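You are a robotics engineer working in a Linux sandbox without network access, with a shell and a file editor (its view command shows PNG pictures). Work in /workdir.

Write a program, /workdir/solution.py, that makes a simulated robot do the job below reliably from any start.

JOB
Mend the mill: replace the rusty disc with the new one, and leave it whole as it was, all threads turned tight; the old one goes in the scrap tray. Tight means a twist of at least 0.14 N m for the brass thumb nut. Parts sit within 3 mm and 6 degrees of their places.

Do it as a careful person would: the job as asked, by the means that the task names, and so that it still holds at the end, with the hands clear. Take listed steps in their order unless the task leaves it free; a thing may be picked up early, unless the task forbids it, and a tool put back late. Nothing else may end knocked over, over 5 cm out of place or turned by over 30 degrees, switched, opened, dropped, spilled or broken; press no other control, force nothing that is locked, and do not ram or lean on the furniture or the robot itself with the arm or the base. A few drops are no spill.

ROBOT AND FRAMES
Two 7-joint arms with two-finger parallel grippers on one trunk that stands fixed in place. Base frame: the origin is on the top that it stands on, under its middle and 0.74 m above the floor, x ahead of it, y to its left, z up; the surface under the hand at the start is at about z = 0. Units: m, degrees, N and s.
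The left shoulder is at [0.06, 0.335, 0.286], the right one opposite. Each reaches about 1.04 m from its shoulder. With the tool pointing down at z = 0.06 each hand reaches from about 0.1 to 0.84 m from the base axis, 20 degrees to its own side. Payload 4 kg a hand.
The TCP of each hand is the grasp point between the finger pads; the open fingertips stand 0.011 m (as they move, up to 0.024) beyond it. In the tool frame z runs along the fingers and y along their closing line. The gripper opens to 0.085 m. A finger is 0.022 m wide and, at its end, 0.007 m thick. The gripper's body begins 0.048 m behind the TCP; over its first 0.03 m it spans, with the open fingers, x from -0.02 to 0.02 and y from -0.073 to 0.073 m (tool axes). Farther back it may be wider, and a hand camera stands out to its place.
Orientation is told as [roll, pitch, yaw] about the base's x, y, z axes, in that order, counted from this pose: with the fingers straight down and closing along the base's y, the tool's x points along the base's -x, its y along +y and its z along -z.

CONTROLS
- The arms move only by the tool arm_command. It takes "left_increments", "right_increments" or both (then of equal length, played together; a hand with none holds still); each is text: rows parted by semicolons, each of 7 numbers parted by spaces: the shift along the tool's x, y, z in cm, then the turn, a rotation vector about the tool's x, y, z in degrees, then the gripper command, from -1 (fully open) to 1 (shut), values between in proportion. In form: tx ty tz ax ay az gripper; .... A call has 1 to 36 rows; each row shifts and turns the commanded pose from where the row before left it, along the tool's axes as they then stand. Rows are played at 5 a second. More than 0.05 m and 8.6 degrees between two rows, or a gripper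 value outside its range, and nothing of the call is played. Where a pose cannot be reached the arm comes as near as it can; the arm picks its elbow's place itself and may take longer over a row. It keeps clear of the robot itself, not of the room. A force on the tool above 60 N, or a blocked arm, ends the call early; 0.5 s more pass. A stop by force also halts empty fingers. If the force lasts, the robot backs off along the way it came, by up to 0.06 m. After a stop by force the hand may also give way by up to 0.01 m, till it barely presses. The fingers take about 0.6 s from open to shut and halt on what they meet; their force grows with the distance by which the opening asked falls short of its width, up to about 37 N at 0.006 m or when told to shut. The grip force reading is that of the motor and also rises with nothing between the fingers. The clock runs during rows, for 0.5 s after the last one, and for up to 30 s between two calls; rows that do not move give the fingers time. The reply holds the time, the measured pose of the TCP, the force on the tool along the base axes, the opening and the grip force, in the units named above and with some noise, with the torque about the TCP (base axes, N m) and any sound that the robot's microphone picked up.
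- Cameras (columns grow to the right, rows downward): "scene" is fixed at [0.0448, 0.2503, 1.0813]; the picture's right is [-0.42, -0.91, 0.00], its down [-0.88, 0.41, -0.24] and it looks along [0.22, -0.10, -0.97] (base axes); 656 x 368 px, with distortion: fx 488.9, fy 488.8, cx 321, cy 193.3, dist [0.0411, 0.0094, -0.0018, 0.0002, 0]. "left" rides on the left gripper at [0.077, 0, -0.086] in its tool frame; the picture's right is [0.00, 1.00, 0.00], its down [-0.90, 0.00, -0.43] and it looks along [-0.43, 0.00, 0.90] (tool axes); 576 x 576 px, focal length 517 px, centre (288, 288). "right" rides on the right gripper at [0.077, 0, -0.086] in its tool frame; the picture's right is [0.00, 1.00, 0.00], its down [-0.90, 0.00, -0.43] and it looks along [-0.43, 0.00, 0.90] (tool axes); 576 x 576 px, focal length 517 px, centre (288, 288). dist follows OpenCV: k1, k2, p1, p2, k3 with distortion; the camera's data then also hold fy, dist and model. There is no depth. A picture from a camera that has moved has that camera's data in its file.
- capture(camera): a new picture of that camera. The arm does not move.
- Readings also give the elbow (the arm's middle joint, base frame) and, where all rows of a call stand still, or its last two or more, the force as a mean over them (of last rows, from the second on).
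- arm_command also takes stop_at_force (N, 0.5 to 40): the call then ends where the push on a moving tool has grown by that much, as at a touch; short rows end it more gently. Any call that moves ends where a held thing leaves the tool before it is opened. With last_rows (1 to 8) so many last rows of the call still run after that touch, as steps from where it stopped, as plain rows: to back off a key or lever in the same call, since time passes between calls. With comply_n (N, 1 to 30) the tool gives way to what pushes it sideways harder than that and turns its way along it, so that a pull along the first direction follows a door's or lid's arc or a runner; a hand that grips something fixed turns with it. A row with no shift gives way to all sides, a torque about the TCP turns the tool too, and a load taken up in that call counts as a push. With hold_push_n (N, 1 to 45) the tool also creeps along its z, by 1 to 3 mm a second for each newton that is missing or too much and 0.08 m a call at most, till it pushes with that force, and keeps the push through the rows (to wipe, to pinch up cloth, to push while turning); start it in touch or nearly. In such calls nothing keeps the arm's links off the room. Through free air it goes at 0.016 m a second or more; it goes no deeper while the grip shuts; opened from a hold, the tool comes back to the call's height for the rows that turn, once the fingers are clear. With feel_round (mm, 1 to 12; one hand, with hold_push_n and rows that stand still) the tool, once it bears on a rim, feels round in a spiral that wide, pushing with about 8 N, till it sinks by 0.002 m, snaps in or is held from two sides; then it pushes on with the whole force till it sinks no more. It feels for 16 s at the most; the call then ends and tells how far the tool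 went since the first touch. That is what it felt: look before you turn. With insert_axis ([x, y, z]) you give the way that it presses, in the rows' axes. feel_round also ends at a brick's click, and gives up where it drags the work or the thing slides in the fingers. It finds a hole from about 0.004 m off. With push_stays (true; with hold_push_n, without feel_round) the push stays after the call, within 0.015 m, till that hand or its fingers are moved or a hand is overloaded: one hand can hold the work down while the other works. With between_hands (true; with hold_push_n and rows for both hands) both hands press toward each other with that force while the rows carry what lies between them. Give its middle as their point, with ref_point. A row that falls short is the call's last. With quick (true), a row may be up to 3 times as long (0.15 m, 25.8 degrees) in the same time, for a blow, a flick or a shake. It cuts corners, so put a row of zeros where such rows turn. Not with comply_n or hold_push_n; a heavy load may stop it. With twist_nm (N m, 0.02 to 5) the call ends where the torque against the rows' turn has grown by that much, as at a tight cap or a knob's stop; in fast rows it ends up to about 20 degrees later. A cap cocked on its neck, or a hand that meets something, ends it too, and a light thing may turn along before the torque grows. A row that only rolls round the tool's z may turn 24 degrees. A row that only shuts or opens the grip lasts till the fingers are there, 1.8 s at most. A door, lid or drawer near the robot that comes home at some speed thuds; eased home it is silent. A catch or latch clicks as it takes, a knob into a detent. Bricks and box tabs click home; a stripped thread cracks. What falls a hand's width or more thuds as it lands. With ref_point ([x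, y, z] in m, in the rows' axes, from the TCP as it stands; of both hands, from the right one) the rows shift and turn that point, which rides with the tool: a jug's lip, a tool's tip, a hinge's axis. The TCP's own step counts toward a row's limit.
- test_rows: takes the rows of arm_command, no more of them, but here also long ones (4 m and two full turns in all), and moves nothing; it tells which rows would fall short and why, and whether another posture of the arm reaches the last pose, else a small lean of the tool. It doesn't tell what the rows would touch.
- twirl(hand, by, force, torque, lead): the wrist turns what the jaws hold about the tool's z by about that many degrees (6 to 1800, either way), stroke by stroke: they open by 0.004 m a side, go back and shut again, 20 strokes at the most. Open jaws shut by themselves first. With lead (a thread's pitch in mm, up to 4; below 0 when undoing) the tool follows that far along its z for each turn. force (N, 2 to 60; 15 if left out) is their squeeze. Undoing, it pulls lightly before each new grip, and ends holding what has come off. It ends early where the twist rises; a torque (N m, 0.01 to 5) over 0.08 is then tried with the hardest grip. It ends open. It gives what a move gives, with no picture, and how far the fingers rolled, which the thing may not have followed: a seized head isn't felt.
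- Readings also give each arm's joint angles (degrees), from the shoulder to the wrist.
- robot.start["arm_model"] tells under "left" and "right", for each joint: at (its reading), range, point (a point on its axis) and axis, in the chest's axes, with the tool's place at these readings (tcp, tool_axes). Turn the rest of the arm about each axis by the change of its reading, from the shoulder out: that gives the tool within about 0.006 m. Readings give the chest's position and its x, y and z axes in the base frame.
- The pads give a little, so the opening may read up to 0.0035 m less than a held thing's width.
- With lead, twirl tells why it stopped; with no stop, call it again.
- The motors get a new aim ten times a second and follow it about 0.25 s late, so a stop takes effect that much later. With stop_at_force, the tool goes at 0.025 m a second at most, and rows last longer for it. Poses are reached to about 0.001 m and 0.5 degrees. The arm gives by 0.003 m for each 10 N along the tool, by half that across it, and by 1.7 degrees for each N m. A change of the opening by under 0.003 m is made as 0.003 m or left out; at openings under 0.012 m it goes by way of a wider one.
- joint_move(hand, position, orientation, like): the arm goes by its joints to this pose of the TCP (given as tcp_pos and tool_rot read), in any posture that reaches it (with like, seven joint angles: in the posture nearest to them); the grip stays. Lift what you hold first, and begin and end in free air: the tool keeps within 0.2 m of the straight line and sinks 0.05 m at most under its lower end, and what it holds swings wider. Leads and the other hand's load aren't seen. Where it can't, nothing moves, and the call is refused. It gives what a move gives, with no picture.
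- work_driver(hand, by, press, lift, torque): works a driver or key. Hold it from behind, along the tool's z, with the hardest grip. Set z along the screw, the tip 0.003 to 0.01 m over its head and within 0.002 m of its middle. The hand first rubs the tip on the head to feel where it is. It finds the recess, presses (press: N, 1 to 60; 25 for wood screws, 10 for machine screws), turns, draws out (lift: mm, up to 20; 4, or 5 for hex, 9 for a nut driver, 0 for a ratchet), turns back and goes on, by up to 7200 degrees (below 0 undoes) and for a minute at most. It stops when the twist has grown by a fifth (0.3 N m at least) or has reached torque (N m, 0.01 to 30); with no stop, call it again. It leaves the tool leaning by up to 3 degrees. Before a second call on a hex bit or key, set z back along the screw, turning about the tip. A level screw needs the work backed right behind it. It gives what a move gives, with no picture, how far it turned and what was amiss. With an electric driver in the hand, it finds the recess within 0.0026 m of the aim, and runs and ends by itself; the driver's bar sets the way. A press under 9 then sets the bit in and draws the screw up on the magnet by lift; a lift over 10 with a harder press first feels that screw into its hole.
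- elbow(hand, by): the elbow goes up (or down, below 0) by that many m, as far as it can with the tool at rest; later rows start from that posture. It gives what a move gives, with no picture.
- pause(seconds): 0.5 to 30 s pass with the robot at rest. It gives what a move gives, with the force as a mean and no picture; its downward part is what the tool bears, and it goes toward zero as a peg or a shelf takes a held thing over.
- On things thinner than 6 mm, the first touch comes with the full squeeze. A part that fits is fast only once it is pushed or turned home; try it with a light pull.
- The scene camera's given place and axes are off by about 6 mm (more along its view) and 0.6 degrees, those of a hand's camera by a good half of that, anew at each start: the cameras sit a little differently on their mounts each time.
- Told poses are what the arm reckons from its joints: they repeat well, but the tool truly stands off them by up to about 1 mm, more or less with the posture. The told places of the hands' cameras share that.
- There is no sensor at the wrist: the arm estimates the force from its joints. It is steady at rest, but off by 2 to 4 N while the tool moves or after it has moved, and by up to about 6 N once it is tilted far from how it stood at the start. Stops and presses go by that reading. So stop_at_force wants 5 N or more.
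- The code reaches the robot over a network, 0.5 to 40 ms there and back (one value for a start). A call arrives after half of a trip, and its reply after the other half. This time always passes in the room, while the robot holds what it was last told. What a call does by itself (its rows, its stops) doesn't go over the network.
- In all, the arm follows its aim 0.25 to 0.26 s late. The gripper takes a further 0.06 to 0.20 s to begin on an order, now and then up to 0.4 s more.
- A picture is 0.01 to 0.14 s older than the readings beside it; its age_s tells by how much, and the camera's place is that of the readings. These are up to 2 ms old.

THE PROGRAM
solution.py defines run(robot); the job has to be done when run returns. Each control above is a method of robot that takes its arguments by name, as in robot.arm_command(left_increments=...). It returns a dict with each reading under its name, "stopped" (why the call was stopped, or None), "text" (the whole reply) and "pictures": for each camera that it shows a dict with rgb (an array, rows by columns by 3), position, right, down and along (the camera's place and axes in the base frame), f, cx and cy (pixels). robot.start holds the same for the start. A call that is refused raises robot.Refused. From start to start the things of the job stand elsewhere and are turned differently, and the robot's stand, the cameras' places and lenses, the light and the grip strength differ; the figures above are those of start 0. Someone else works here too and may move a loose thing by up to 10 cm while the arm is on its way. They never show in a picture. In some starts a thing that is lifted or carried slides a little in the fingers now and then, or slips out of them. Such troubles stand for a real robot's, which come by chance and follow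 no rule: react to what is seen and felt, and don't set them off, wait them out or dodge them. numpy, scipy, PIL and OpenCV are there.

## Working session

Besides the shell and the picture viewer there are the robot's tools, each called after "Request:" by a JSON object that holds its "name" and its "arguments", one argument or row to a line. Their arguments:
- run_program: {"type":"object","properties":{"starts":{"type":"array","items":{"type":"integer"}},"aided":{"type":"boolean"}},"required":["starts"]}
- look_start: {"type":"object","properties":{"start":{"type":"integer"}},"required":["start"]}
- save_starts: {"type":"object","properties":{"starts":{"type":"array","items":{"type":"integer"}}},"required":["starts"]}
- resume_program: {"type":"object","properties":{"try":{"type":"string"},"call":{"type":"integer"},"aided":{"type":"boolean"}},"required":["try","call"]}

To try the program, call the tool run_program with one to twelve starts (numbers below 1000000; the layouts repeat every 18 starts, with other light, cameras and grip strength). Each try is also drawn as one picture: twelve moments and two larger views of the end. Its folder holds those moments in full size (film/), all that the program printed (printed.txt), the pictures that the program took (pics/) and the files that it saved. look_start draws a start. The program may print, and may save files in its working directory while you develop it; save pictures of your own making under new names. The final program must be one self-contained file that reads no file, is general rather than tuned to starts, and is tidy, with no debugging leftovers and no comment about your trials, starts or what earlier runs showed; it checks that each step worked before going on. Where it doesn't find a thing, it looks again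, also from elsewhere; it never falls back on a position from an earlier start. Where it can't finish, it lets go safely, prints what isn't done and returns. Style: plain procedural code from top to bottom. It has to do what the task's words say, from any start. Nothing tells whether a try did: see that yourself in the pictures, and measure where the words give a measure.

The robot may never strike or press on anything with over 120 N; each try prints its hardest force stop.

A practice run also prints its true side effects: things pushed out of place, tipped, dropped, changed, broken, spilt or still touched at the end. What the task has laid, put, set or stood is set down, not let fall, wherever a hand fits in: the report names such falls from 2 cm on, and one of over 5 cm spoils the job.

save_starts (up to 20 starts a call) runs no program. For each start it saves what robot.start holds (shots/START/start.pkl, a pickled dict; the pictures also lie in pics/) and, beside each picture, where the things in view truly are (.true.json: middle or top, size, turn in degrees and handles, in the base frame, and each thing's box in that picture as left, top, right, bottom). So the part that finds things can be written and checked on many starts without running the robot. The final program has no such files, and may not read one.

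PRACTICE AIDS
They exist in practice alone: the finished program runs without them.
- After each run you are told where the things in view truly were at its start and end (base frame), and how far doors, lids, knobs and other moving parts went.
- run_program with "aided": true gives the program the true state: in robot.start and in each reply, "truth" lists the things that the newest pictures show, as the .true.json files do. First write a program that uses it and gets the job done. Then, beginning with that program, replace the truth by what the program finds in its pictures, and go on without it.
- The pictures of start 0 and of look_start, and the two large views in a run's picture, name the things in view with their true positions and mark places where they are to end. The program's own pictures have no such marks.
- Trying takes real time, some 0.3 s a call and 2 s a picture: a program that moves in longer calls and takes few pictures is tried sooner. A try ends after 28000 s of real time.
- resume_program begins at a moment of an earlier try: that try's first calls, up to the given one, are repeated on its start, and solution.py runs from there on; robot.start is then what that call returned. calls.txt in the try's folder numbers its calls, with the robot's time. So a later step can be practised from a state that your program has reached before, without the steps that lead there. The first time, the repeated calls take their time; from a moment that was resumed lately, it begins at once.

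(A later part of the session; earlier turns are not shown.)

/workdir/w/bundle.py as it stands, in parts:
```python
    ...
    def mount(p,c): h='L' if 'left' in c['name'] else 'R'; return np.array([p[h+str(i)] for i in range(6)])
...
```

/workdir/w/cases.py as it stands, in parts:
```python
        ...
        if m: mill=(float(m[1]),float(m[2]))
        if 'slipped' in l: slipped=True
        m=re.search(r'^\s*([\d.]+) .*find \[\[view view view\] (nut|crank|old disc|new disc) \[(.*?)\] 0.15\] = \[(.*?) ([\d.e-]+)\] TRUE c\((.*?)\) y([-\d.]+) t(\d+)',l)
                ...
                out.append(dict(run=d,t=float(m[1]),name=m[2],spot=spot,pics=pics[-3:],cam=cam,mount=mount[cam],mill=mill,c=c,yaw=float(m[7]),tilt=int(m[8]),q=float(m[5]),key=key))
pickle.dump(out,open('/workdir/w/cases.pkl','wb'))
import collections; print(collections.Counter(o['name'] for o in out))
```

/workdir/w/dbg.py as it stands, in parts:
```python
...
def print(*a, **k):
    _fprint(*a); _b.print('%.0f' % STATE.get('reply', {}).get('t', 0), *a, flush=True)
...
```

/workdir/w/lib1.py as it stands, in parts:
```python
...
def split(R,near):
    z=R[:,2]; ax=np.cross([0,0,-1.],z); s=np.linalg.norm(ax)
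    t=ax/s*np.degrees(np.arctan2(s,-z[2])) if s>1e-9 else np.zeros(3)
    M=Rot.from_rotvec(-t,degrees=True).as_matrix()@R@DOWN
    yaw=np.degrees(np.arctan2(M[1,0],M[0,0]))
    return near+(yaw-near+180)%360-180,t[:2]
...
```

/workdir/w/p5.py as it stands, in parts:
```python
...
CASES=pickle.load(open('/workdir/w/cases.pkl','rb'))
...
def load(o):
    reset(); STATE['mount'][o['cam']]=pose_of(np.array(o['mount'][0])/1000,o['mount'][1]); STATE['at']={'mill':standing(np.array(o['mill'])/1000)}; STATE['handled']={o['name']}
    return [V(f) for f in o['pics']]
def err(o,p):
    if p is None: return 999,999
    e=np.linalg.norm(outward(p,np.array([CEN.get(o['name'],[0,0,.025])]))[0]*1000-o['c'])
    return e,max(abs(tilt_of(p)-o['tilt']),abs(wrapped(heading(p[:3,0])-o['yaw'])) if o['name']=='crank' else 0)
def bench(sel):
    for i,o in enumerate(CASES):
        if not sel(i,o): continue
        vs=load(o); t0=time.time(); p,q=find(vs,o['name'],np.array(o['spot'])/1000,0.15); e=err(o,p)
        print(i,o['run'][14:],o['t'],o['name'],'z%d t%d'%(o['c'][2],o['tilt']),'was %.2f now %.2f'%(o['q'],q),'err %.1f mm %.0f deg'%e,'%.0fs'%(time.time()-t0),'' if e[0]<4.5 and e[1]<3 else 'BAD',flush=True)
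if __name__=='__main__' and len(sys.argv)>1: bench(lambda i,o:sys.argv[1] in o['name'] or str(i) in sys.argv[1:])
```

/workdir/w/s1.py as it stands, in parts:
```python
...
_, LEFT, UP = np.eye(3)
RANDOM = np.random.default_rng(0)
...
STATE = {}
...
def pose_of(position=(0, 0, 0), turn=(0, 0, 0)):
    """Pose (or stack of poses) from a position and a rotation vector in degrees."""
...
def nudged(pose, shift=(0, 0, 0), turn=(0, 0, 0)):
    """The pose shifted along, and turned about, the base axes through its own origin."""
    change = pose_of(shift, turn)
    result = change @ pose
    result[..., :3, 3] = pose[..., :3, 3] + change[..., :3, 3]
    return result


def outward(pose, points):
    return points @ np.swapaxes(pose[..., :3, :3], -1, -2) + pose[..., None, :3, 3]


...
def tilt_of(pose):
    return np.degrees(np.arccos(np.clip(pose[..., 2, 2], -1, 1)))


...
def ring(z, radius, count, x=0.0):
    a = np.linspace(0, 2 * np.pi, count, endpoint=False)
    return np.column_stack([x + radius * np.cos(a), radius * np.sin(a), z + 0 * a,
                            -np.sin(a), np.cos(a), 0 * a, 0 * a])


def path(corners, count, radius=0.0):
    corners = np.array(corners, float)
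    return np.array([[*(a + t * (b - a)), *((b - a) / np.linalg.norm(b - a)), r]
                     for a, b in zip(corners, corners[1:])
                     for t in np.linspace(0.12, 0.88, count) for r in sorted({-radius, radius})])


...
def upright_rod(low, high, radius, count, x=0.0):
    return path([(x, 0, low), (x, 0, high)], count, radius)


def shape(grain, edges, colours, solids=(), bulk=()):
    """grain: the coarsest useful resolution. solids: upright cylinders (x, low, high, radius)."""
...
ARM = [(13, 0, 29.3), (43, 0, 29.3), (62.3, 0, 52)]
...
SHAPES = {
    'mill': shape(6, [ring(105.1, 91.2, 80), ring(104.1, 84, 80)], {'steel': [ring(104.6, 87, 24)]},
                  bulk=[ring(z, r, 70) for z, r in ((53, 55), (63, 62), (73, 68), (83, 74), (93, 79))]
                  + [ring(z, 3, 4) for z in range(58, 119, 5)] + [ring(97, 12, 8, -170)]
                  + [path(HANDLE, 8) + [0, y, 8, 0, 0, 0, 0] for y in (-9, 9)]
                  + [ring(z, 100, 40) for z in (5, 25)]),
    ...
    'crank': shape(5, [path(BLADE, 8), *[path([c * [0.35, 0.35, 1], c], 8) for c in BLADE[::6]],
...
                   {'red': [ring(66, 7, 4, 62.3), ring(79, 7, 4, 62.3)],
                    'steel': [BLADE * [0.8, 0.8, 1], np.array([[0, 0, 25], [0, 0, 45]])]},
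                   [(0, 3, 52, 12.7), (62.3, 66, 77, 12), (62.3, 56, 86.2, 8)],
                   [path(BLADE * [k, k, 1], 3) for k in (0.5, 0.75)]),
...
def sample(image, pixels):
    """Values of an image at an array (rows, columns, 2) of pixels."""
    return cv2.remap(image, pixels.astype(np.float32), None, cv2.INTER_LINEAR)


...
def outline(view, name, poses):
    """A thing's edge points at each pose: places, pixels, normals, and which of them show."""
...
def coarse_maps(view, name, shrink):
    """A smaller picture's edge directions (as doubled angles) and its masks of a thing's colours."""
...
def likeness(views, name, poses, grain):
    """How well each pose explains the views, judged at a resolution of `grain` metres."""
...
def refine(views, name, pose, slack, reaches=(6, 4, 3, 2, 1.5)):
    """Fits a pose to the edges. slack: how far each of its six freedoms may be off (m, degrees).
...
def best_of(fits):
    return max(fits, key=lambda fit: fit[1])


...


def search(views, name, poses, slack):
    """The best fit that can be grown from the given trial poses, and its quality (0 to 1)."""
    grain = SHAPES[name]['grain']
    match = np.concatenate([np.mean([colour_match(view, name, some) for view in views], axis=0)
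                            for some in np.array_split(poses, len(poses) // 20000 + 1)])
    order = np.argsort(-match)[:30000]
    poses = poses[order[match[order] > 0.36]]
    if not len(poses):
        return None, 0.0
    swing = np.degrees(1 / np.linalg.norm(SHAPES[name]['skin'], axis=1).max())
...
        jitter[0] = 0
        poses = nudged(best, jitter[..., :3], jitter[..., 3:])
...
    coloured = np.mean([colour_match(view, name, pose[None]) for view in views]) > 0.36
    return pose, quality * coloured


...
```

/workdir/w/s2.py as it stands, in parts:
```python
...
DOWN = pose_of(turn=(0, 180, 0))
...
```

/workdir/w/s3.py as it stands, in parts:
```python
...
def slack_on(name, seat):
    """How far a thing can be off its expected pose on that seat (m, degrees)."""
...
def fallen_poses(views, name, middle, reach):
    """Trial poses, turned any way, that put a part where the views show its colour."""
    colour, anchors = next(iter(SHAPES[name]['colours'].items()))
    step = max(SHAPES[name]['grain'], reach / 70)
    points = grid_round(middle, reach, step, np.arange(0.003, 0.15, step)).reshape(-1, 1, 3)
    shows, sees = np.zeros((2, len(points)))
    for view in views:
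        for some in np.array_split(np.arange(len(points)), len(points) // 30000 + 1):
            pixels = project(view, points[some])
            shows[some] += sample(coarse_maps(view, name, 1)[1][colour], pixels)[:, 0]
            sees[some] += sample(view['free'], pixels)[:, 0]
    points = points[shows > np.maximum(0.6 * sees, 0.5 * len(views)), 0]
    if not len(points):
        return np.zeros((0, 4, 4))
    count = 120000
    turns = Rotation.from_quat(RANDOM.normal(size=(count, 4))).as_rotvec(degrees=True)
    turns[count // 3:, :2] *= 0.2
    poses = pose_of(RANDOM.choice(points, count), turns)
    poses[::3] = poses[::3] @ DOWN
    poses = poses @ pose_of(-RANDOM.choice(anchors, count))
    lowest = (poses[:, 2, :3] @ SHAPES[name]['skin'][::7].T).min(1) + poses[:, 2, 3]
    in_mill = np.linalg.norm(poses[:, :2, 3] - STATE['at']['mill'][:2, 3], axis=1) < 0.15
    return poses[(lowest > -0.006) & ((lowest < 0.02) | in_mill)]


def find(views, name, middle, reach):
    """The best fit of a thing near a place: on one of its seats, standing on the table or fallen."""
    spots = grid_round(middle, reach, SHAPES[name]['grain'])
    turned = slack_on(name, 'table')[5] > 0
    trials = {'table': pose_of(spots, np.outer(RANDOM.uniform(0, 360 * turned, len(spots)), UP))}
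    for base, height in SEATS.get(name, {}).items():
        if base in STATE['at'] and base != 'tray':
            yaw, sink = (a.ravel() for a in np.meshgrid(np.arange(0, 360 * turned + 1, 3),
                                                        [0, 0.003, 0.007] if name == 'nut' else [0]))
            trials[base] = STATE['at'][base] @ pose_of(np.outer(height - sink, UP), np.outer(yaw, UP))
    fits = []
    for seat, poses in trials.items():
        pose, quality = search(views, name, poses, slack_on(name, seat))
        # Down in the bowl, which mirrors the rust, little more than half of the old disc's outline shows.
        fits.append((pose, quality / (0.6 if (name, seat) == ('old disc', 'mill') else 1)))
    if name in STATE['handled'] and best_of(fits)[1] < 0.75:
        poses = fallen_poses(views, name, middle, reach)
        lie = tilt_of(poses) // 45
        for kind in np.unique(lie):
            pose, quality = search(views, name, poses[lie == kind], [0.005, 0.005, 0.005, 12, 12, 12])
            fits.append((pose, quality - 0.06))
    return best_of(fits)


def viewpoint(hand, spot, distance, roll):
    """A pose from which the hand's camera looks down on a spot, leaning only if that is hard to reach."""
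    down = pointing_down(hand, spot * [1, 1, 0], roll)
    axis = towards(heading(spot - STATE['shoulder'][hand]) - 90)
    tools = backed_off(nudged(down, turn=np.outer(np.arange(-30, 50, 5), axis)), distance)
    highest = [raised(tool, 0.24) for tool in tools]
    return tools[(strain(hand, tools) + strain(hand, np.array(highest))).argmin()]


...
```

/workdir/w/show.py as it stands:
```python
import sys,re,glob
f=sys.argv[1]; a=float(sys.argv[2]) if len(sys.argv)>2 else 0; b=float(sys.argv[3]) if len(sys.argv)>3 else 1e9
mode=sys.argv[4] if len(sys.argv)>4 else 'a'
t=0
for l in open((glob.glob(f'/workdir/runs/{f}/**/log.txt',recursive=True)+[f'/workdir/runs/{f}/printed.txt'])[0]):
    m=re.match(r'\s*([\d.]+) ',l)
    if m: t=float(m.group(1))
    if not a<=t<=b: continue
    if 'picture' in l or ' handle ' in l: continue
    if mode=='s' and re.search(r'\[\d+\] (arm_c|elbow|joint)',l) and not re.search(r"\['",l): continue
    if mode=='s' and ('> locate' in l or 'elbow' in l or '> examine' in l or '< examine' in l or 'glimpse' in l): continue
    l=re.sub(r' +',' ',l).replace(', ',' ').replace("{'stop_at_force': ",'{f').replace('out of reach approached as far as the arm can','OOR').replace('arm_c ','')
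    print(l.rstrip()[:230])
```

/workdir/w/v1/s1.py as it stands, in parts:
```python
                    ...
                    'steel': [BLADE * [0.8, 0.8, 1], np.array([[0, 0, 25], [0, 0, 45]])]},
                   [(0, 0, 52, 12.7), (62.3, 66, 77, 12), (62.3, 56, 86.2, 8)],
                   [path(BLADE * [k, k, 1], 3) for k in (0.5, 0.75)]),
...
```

View /tmp/m.png

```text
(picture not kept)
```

```bash
cd /workdir; cp w/s1.py w/s1.bak8; cp w/s2.py w/s2.bak8; cp w/s3.py w/s3.bak8; python3 - <<'E'
s=open('w/s1.py').read()
old=s[s.index("    swing = np.degrees(1 / np.linalg.norm(SHAPES[name]['skin'], axis=1).max())"):s.index("    coloured = np.mean(")]
new='''    swing = np.degrees(1 / np.linalg.norm(SHAPES[name]['skin'], axis=1).max())
    free = np.count_nonzero(slack) == 6
    # Each column of poses is a family that climbs by itself; the less promising ones drop out.
    poses = poses[None]
    for size, keep in ROUGH_ROUNDS * free + FINE_ROUNDS:
        scores = likeness(views, name, poses.reshape(-1, 4, 4), size * grain).reshape(poses.shape[:2])
        families = np.argsort(-scores.max(0))[:keep]
        best = poses[scores.argmax(0)[families], families]
        spread = np.minimum(size * grain * np.repeat([0.5, 0.7 * swing], 3), slack)
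        jitter = RANDOM.normal(size=(24, len(best), 6)) * spread
        jitter[0] = 0
        poses = nudged(best, jitter[..., :3], jitter[..., 3:])
    pose, quality = best_of(refine(views, name, pose, slack) for pose in best)
    for jitter in RANDOM.normal(size=(15 * free, 6)) * 2 * spread:
        hop = refine(views, name, nudged(pose, jitter[:3], jitter[3:]), slack, (9, 6, 4, 3, 2, 1.5))
        pose, quality = best_of([(pose, quality), hop])
'''
s=s.replace(old,new)
s=s.replace('''def search(views, name, poses, slack):''','''ROUGH_ROUNDS = [(1.6, 200), (1.6, 150), (1.3, 100), (1, 70)]
FINE_ROUNDS = [(1, 50), (1, 40), (0.7, 30), (0.7, 20), (0.5, 15), (0.35, 10), (0.25, 6)]


def search(views, name, poses, slack):''')
old=s[s.index("                       ring(52, 12.7, 28)"):s.index("                   {'red':")]
new='''                       ring(52, 12.7, 28), ring(52, 4.9, 18), ring(3, 12.7, 16), ring(3, 10, 12),
                       upright_rod(18, 50, 13, 8), path(ARM, 5, 3), ring(86.2, 8, 14, 62.3),
                       ring(77, 12, 14, 62.3), upright_rod(66, 77, 12, 2, 62.3)],
'''
s=s.replace(old,new)
s=s.replace("[(0, 0, 52, 12.7), (62.3, 66","[(0, 3, 52, 12.7), (62.3, 66")
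open('w/s1.py','w').write(s)
s=open('w/p5.py').read()
s=s.replace("e[0]<3 and e[1]<5","e[0]<4.5 and e[1]<3")
open('w/p5.py','w').write(s)
E
(python3 w/p5.py 6 16 19 22 30 35 36 0 11 > /tmp/a.txt &  python3 w/p5.py 36 35 30 22 19 16 6 31 2 | sort -n > /tmp/b.txt; wait); cat /tmp/a.txt
```

```text
Traceback (most recent call last):
  File "/workdir/w/p5.py", line 20, in <module>
    if __name__=='__main__' and len(sys.argv)>1: bench(lambda i,o:sys.argv[1] in o['name'] or str(i) in sys.argv[1:])
                                                 ~~~~~^^^^^^^^^^^^^^^^^^^^^^^^^^^^^^^^^^^^^^^^^^^^^^^^^^^^^^^^^^^^^^^
  File "/workdir/w/p5.py", line 18, in bench
    vs=load(o); t0=time.time(); p,q=find(vs,o['name'],np.array(o['spot'])/1000,0.15); e=err(o,p)
                                    ~~~~^^^^^^^^^^^^^^^^^^^^^^^^^^^^^^^^^^^^^^^^^^^^
  File "<string>", line 141, in find
  File "<string>", line 387, in search
TypeError: can't multiply sequence by non-int of type 'numpy.bool'
Traceback (most recent call last):
  File "/workdir/w/p5.py", line 20, in <module>
    if __name__=='__main__' and len(sys.argv)>1: bench(lambda i,o:sys.argv[1] in o['name'] or str(i) in sys.argv[1:])
                                                 ~~~~~^^^^^^^^^^^^^^^^^^^^^^^^^^^^^^^^^^^^^^^^^^^^^^^^^^^^^^^^^^^^^^^
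  File "/workdir/w/p5.py", line 18, in bench
    vs=load(o); t0=time.time(); p,q=find(vs,o['name'],np.array(o['spot'])/1000,0.15); e=err(o,p)
                                    ~~~~^^^^^^^^^^^^^^^^^^^^^^^^^^^^^^^^^^^^^^^^^^^^
  File "<string>", line 141, in find
  File "<string>", line 387, in search
TypeError: can't multiply sequence by non-int of type 'numpy.bool'
```

```bash
cd /workdir; sed -i "s/free = np.count_nonzero(slack) == 6/free = all(slack)/" w/s1.py; grep -n "free = " w/s1.py; (python3 w/p5.py 6 16 19 22 30 35 36 0 11 > /tmp/a.txt &  python3 w/p5.py 36 35 30 22 19 16 6 31 2 > /tmp/b.txt; wait); cat /tmp/a.txt /tmp/b.txt
```

```text
384:    free = all(slack)
0 028_start6 669.8 crank z46 t38 was 0.62 now 0.62 err 2.8 mm 1 deg 19s 
6 030_start12 422.2 crank z107 t90 was 0.45 now 0.58 err 1.8 mm 1 deg 25s 
11 030_start17 444.6 crank z30 t51 was 0.66 now 0.68 err 1.8 mm 0 deg 21s 
16 034_start12 431.1 crank z107 t90 was 0.31 now 0.52 err 1.4 mm 1 deg 24s 
19 034_start15 473.1 crank z108 t88 was 0.52 now 0.48 err 1.0 mm 1 deg 28s 
22 034_start16 466.7 crank z85 t59 was 0.56 now 0.56 err 0.4 mm 0 deg 35s 
30 034_start17 498.3 crank z107 t95 was 0.47 now 0.23 err 106.4 mm 114 deg 32s BAD
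35 035_start404 394.9 crank z86 t56 was 0.31 now 0.66 err 1.5 mm 0 deg 39s 
36 035_start404 435.6 crank z86 t56 was 0.33 now 0.64 err 1.6 mm 1 deg 40s 
2 029_start15 442.2 crank z125 t17 was 0.66 now 0.65 err 0.8 mm 0 deg 36s 
6 030_start12 422.2 crank z107 t90 was 0.45 now 0.57 err 1.7 mm 0 deg 25s 
16 034_start12 431.1 crank z107 t90 was 0.31 now 0.52 err 1.4 mm 0 deg 23s 
19 034_start15 473.1 crank z108 t88 was 0.52 now 0.49 err 0.9 mm 1 deg 26s 
22 034_start16 466.7 crank z85 t59 was 0.56 now 0.56 err 0.4 mm 0 deg 33s 
30 034_start17 498.3 crank z107 t95 was 0.47 now 0.46 err 1.4 mm 1 deg 31s 
31 034_start17 648.8 crank z19 t151 was 0.65 now 0.59 err 3.5 mm 1 deg 24s 
35 035_start404 394.9 crank z86 t56 was 0.31 now 0.65 err 1.5 mm 0 deg 39s 
36 035_start404 435.6 crank z86 t56 was 0.33 now 0.63 err 1.6 mm 1 deg 39s 
```

```bash
cd /workdir; rm /tmp/best.pkl; python3 w/p6.py 16 19 31
```

```text
16 0.52 (np.float64(5.124980418048293), np.float64(0.8308054310767545))
19 0.55 (np.float64(0.9192471490156052), np.float64(0.6190518396734603))
31 0.66 (np.float64(256.352815008617), np.float64(127.17225777208266))
```

View /tmp/m.png

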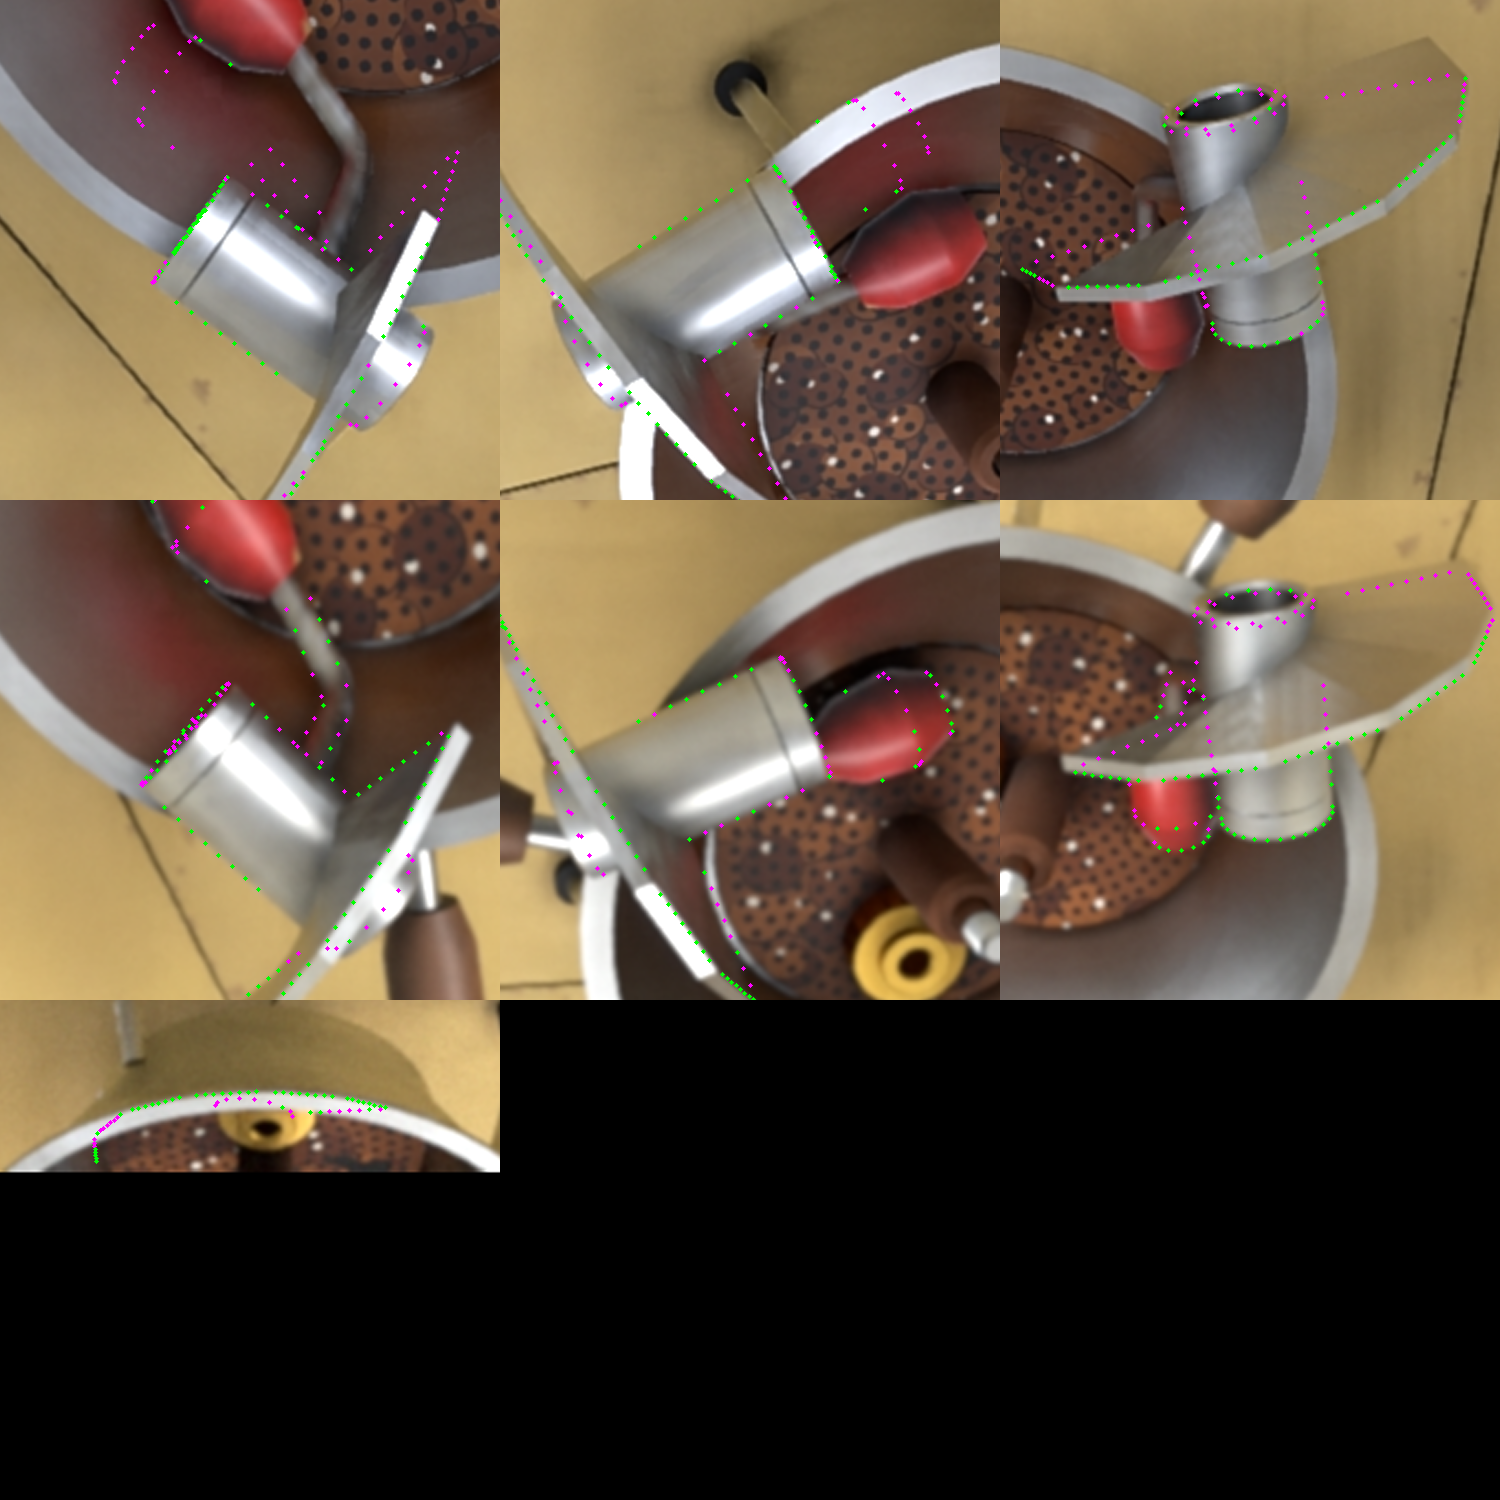

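```bash
cd /workdir; python3 - <<'E'
s=open('w/s1.py').read()
s=s.replace("ring(3, 12.7, 16), ring(3, 10, 12)","ring(1, 12.7, 12), ring(1, 10, 12)").replace("upright_rod(18, 50, 13, 8), path(ARM, 5, 3)","upright_rod(22, 50, 13, 6), path(ARM, 9, 3)").replace("upright_rod(66, 77, 12, 2, 62.3)","upright_rod(65, 77, 11.8, 5, 62.3)").replace("[(0, 3, 52, 12.7), (62.3, 66","[(0, 1, 52, 12.7), (62.3, 66")
s=s.replace("""        poses = nudged(best, jitter[..., :3], jitter[..., 3:])
""","""        poses = nudged(best, jitter[..., :3], jitter[..., 3:])
        if free:
            poses[-4:] = best @ pose_of(turn=RANDOM.normal(0, 15, (4, len(best), 1)) * UP)
""")
open('w/s1.py','w').write(s)
s=open('w/s3.py').read()
s=s.replace("""            fits.append((pose, quality - 0.06))
""","""            if quality:
                in_view = np.mean([sample(view['free'], outline(view, name, pose[None])[1]) for view in views])
                fits.append((pose, quality * min(2 * in_view, 1) - 0.06))
""")
open('w/s3.py','w').write(s)
s=open('w/p5.py').read()
s=s.replace("e[0]<4.5 and e[1]<3","e[0]<(4.5 if o['tilt']>140 else 3.2) and e[1]<3")
open('w/p5.py','w').write(s)
E
(python3 w/p5.py 6 16 19 22 30 35 36 0 11 32 > /tmp/a.txt &  python3 w/p5.py 36 35 30 22 19 16 6 31 2 12 > /tmp/b.txt; wait); cat /tmp/a.txt /tmp/b.txt | cut -d' ' -f1,4-
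```

```text
0 crank z46 t38 was 0.62 now 0.63 err 2.6 mm 1 deg 25s 
6 crank z107 t90 was 0.45 now 0.58 err 1.8 mm 1 deg 33s 
11 crank z30 t51 was 0.66 now 0.67 err 1.9 mm 0 deg 28s 
16 crank z107 t90 was 0.31 now 0.55 err 1.5 mm 1 deg 38s 
19 crank z108 t88 was 0.52 now 0.49 err 1.1 mm 0 deg 42s 
22 crank z85 t59 was 0.56 now 0.54 err 0.5 mm 0 deg 48s 
30 crank z107 t95 was 0.47 now 0.23 err 106.5 mm 114 deg 38s BAD
32 crank z19 t151 was 0.68 now 0.71 err 260.4 mm 129 deg 28s BAD
35 crank z86 t56 was 0.31 now 0.64 err 1.5 mm 1 deg 41s 
36 crank z86 t56 was 0.33 now 0.61 err 1.8 mm 0 deg 42s 
2 crank z125 t17 was 0.66 now 0.63 err 0.8 mm 0 deg 48s 
6 crank z107 t90 was 0.45 now 0.58 err 1.7 mm 0 deg 32s 
12 crank z30 t51 was 0.58 now 0.57 err 1.0 mm 0 deg 35s 
16 crank z107 t90 was 0.31 now 0.53 err 1.4 mm 0 deg 39s 
19 crank z108 t88 was 0.52 now 0.49 err 0.9 mm 1 deg 44s 
22 crank z85 t59 was 0.56 now 0.54 err 0.4 mm 0 deg 39s 
30 crank z107 t95 was 0.47 now 0.25 err 107.4 mm 122 deg 36s BAD
31 crank z19 t151 was 0.65 now 0.58 err 3.6 mm 1 deg 27s 
35 crank z86 t56 was 0.31 now 0.64 err 1.5 mm 0 deg 41s 
36 crank z86 t56 was 0.33 now 0.61 err 1.7 mm 0 deg 38s 
```

```bash
cd /workdir; python3 - <<'E'
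s=open('w/s3.py').read()
old=s[s.index("    fits = []\n    for seat, poses in trials.items():"):s.index("def viewpoint(")]
new='''    fits = []
    for seat, poses in trials.items():
        pose, quality = search_in_view(views, name, poses, slack_on(name, seat))
        # Down in the bowl, which mirrors the rust, little more than half of the old disc's outline shows.
        fits.append((pose, quality / (0.6 if (name, seat) == ('old disc', 'mill') else 1)))
    if name in STATE['handled'] and best_of(fits)[1] < 0.75:
        poses = fallen_poses(views, name, middle, reach)
        lie = tilt_of(poses) // 45
        for kind in np.unique(lie):
            pose, quality = search_in_view(views, name, poses[lie == kind], [0.005] * 3 + [12] * 3)
            fits.append((pose, quality - 0.06))
    return best_of(fits)


'''
s=s.replace(old,new)
s=s.replace('''def find(views, name, middle, reach):''','''def search_in_view(views, name, poses, slack):
    """Like search, but a fit counts for less where the views miss most of the thing."""
    pose, quality = search(views, name, poses, slack)
    if quality:
        seen = np.mean([sample(view['free'], outline(view, name, pose[None])[1]) for view in views])
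        quality *= min(2 * seen, 1)
    return pose, quality


def find(views, name, middle, reach):''')
open('w/s3.py','w').write(s)
E
cat > /tmp/t.py <<'E'
import sys; sys.argv=sys.argv[:1]
exec(open('/workdir/w/p5.py').read())
o=CASES[30]; vs=load(o); n='crank'
ims=[]
for v in vs:
    m=coarse_maps(v,n,1)[1]; im=np.uint8(v['image']); im2=im.copy(); im2[m['red']>.5]=(255,0,255); im2[m['steel']>.5]=(0,200,255); ims.append(np.vstack([im,im2]))
cv2.imwrite('/tmp/m.png',cv2.resize(np.hstack(ims)[...,::-1],None,fx=.7,fy=.7,interpolation=cv2.INTER_AREA))
P=fallen_poses(vs,n,np.array(o['spot'])/1000,.15); print(len(P))
T=pose_of([.3352,.2442,.1199])@pose_of(turn=[0,0,-64.5])
k=outward(P,np.array([[.0623,0,.072]]))[:,0]; print(np.percentile(k,[5,50,95],axis=0))
E
python3 /tmp/t.py
```

```text
82025
[[0.26642116 0.16980615 0.03578052]
 [0.2861166  0.18588515 0.07499969]
 [0.30259407 0.20393426 0.11679877]]
```

View /tmp/m.png

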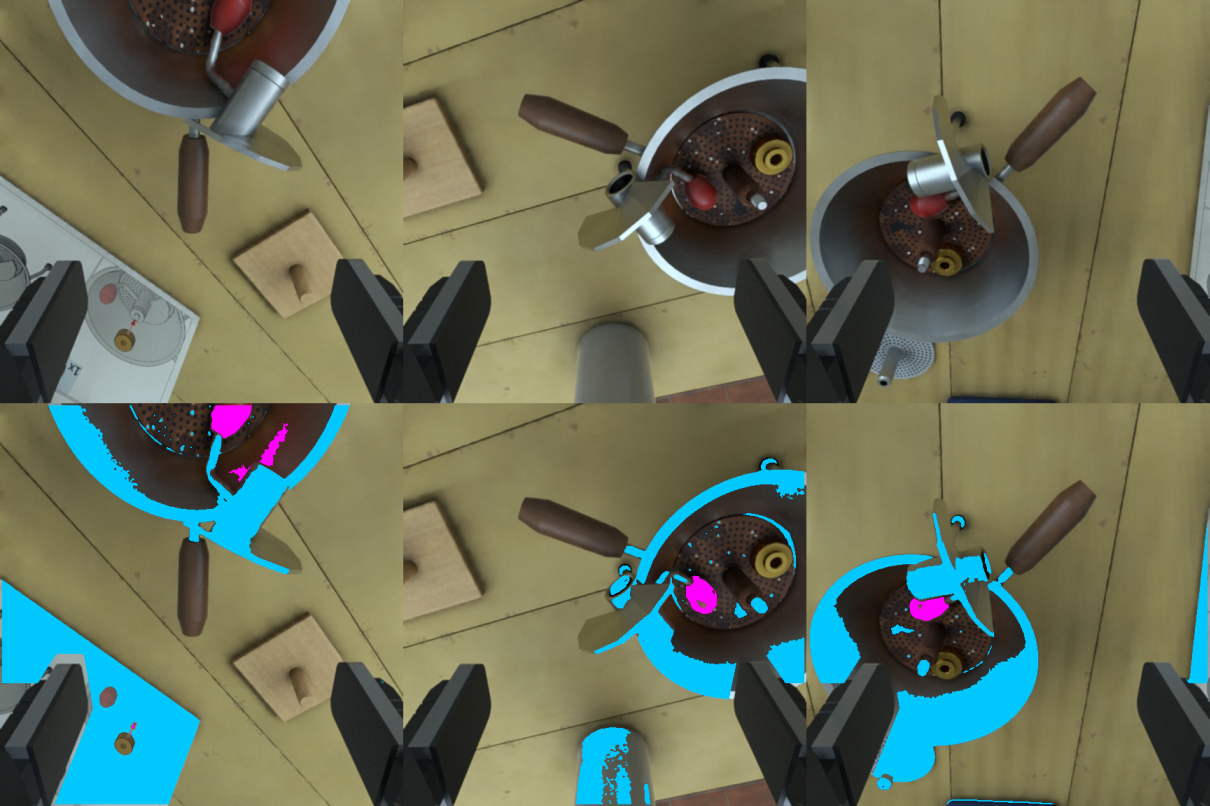

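```bash
cd /workdir; python3 - <<'E'
s=open('w/s3.py').read()
old=s[s.index("    points = points[shows > np.maximum"):s.index("    lowest = (poses[:, 2, :3]")]
new='''    odds = (shows > np.maximum(0.6 * sees, 0.5 * len(views))) * shows ** 6
    if not odds.any():
        return np.zeros((0, 4, 4))
    count = 150000
    turns = Rotation.from_quat(RANDOM.normal(size=(count, 4))).as_rotvec(degrees=True)
    # Most parts end up nearly upright or upside down.
    turns[::3, :2] *= 0.2
    poses = pose_of(RANDOM.choice(points[:, 0], count, p=odds / odds.sum()), turns)
    poses[::2] = poses[::2] @ DOWN
    poses = poses @ pose_of(-RANDOM.choice(anchors, count))
'''
s=s.replace(old,new)
open('w/s3.py','w').write(s)
s=open('w/cases.py').read()
s=s.replace("pickle.dump(out,","""pickle.dump(wide,open('/workdir/w/wide.pkl','wb')); print(len(wide))
pickle.dump(out,""").replace("out=[]\n","out=[]; wide=[]\n").replace("        if 'slipped' in l:","""        if '> glimpse' in l and slipped: g=pics[-1:] if 'scene' in pics[-1] else pics[-3:]; gl=True
        m=re.search(r'^\\s*([\\d.]+) .*find \\[\\[view\\] (nut|crank|old disc|new disc) .* TRUE c\\((.*?)\\) y([-\\d.]+) t(\\d+)',l)
        if m and slipped and gl:
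            gl=False; cam=g[-1].split('_')[-1][:-4]
            wide.append(dict(run=d,t=float(m[1]),name=m[2],pics=g,cam=cam,mount=mount.get(cam,([0]*3,[0]*3)),mill=mill,c=[float(x) for x in m[3].split()],yaw=float(m[4]),tilt=int(m[5])))
        if 'slipped' in l:""")
open('w/cases.py','w').write(s)
E
python3 w/cases.py
cat > w/p7.py <<'E'
import sys; sys.argv,A=sys.argv[:1],sys.argv[1:]
exec(open('/workdir/w/p5.py').read())
for i,o in enumerate(pickle.load(open('/workdir/w/wide.pkl','rb'))):
    if A and i%2!=int(A[0]): continue
    vs=load(o); t0=time.time(); r=[]
    for g in [[v] for v in vs]+([vs] if len(vs)>1 else []):
        p,q=find(g,o['name'],(0.5,0.05),0.6); r.append('%.2f/%.0fmm'%(q,err(o,p)[0]))
    print(i,o['run'][14:],o['t'],o['name'],o['cam'],o['c'],o['tilt'],*r,'%.0fs'%(time.time()-t0),flush=True)
E
(python3 w/p5.py 30 32 16 > /tmp/a.txt; python3 w/p7.py 0 >> /tmp/a.txt) & (python3 w/p5.py 30 19 22 > /tmp/b.txt;  python3 w/p7.py 1 >> /tmp/b.txt); wait; cat /tmp/a.txt /tmp/b.txt
```

```text
15
Counter({'nut': 19, 'crank': 16, 'old disc': 4})
16 034_start12 431.1 crank z107 t90 was 0.31 now 0.54 err 1.7 mm 1 deg 37s 
30 034_start17 498.3 crank z107 t95 was 0.47 now 0.48 err 1.4 mm 1 deg 39s 
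32 034_start17 691.5 crank z19 t151 was 0.68 now 0.62 err 3.8 mm 1 deg 26s 
0 030_start16 430.6 nut scene [337.0, 152.0, 70.0] 122 0.67/4mm 10s
2 030_start16 619.4 nut scene [337.0, 152.0, 70.0] 122 0.69/6mm 10s
4 034_start12 481.3 crank left [366.0, 207.0, 107.0] 90 0.61/2mm 0.62/6mm 0.46/278mm 0.54/1mm 76s
6 034_start12 540.8 crank right [366.0, 207.0, 107.0] 90 0.59/355mm 0.55/280mm 0.57/413mm 0.28/293mm 56s
8 034_start15 647.7 crank left [506.0, 204.0, 19.0] 148 0.56/2mm 0.17/621mm 0.26/25mm 0.12/120mm 14s
10 034_start15 694.8 crank right [506.0, 204.0, 19.0] 148 0.68/9mm 0.31/225mm 0.42/166mm 0.30/237mm 46s
12 035_start404 468.7 crank left [302.0, 180.0, 86.0] 56 0.52/209mm 0.51/20mm 0.47/20mm 0.64/2mm 101s
14 035_start404 535.2 crank right [302.0, 180.0, 86.0] 56 0.46/388mm 0.53/325mm 0.47/437mm 0.21/325mm 48s
19 034_start15 473.1 crank z108 t88 was 0.52 now 0.50 err 1.0 mm 1 deg 39s 
22 034_start16 466.7 crank z85 t59 was 0.56 now 0.54 err 0.4 mm 1 deg 44s 
30 034_start17 498.3 crank z107 t95 was 0.47 now 0.48 err 1.3 mm 1 deg 43s 
1 030_start16 561.5 nut scene [337.0, 152.0, 70.0] 122 0.72/10mm 10s
3 034_start12 431.1 crank scene [366.0, 207.0, 107.0] 90 0.47/129mm 14s
5 034_start12 518.3 crank right [366.0, 207.0, 107.0] 90 0.67/291mm 0.37/619mm 0.40/291mm 0.25/279mm 28s
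7 034_start15 609.9 crank scene [506.0, 204.0, 19.0] 148 0.61/251mm 13s
9 034_start15 676.4 crank right [506.0, 204.0, 19.0] 148 0.35/239mm 0.31/696mm 0.45/122mm 0.28/230mm 16s
11 035_start404 394.9 crank scene [302.0, 180.0, 86.0] 56 0.68/9mm 17s
13 035_start404 511.0 crank right [302.0, 180.0, 86.0] 56 0.44/294mm 0.38/215mm 0.62/7mm 0.25/209mm 28s
```

```bash
cd /workdir; python3 w/show.py 035_start808 255 280 a | grep measure_load | cut -c1-200; python3 - <<'E'
import sys; sys.path.insert(0,'w'); import pic,cv2,numpy as np,re
ts=[float(l.split()[0]) for l in open('runs/035_start808/log.txt') if 'measure_load [view nut]' in l]
print(ts[:9])
sel=[ts[ts.index(267.4)-1],267.4,ts[ts.index(267.4)+1],755.1,769.9,778.0]
ims=[cv2.resize(cv2.imread(pic.pic('035_start808',t)[0])[300:576,150:426],None,fx=1.6,fy=1.6,interpolation=cv2.INTER_CUBIC) for t in sel]
cv2.imwrite('/tmp/m.png',np.vstack([np.hstack(ims[:3]),np.hstack(ims[3:])]))
E
```

```text
 267.4 - measure_load [view nut] = None (179.8 61.4 74.2 y0.4 t26.4) held(-1.5 -0.5 29.8 y-73.7 t154.1) q 0.00 s0.55 TRUE c(180 60 80) y152.0 t1 z[0.071 0.089]
 273.3 - measure_load [view nut] = None (181.2 58.8 70.7 y1.2 t11.8) held(-1.1 -0.8 35.4 y-73.1 t178.1) q 0.46 s0.62 TRUE c(180 60 82) y153.0 t12 z[0.068 0.095]
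 275.6 - measure_load [view nut] = None (180.1 58.9 70.6 y0.0 t0.3) held(-0.6 -0.8 34.8 y-73.1 t178.0) q 0.70 s0.36 TRUE c(180 59 81) y152.0 t2 z[0.071 0.091]
[240.5, 246.6, 253.9, 267.4, 273.3, 275.6, 694.3, 697.3, 755.1]
```

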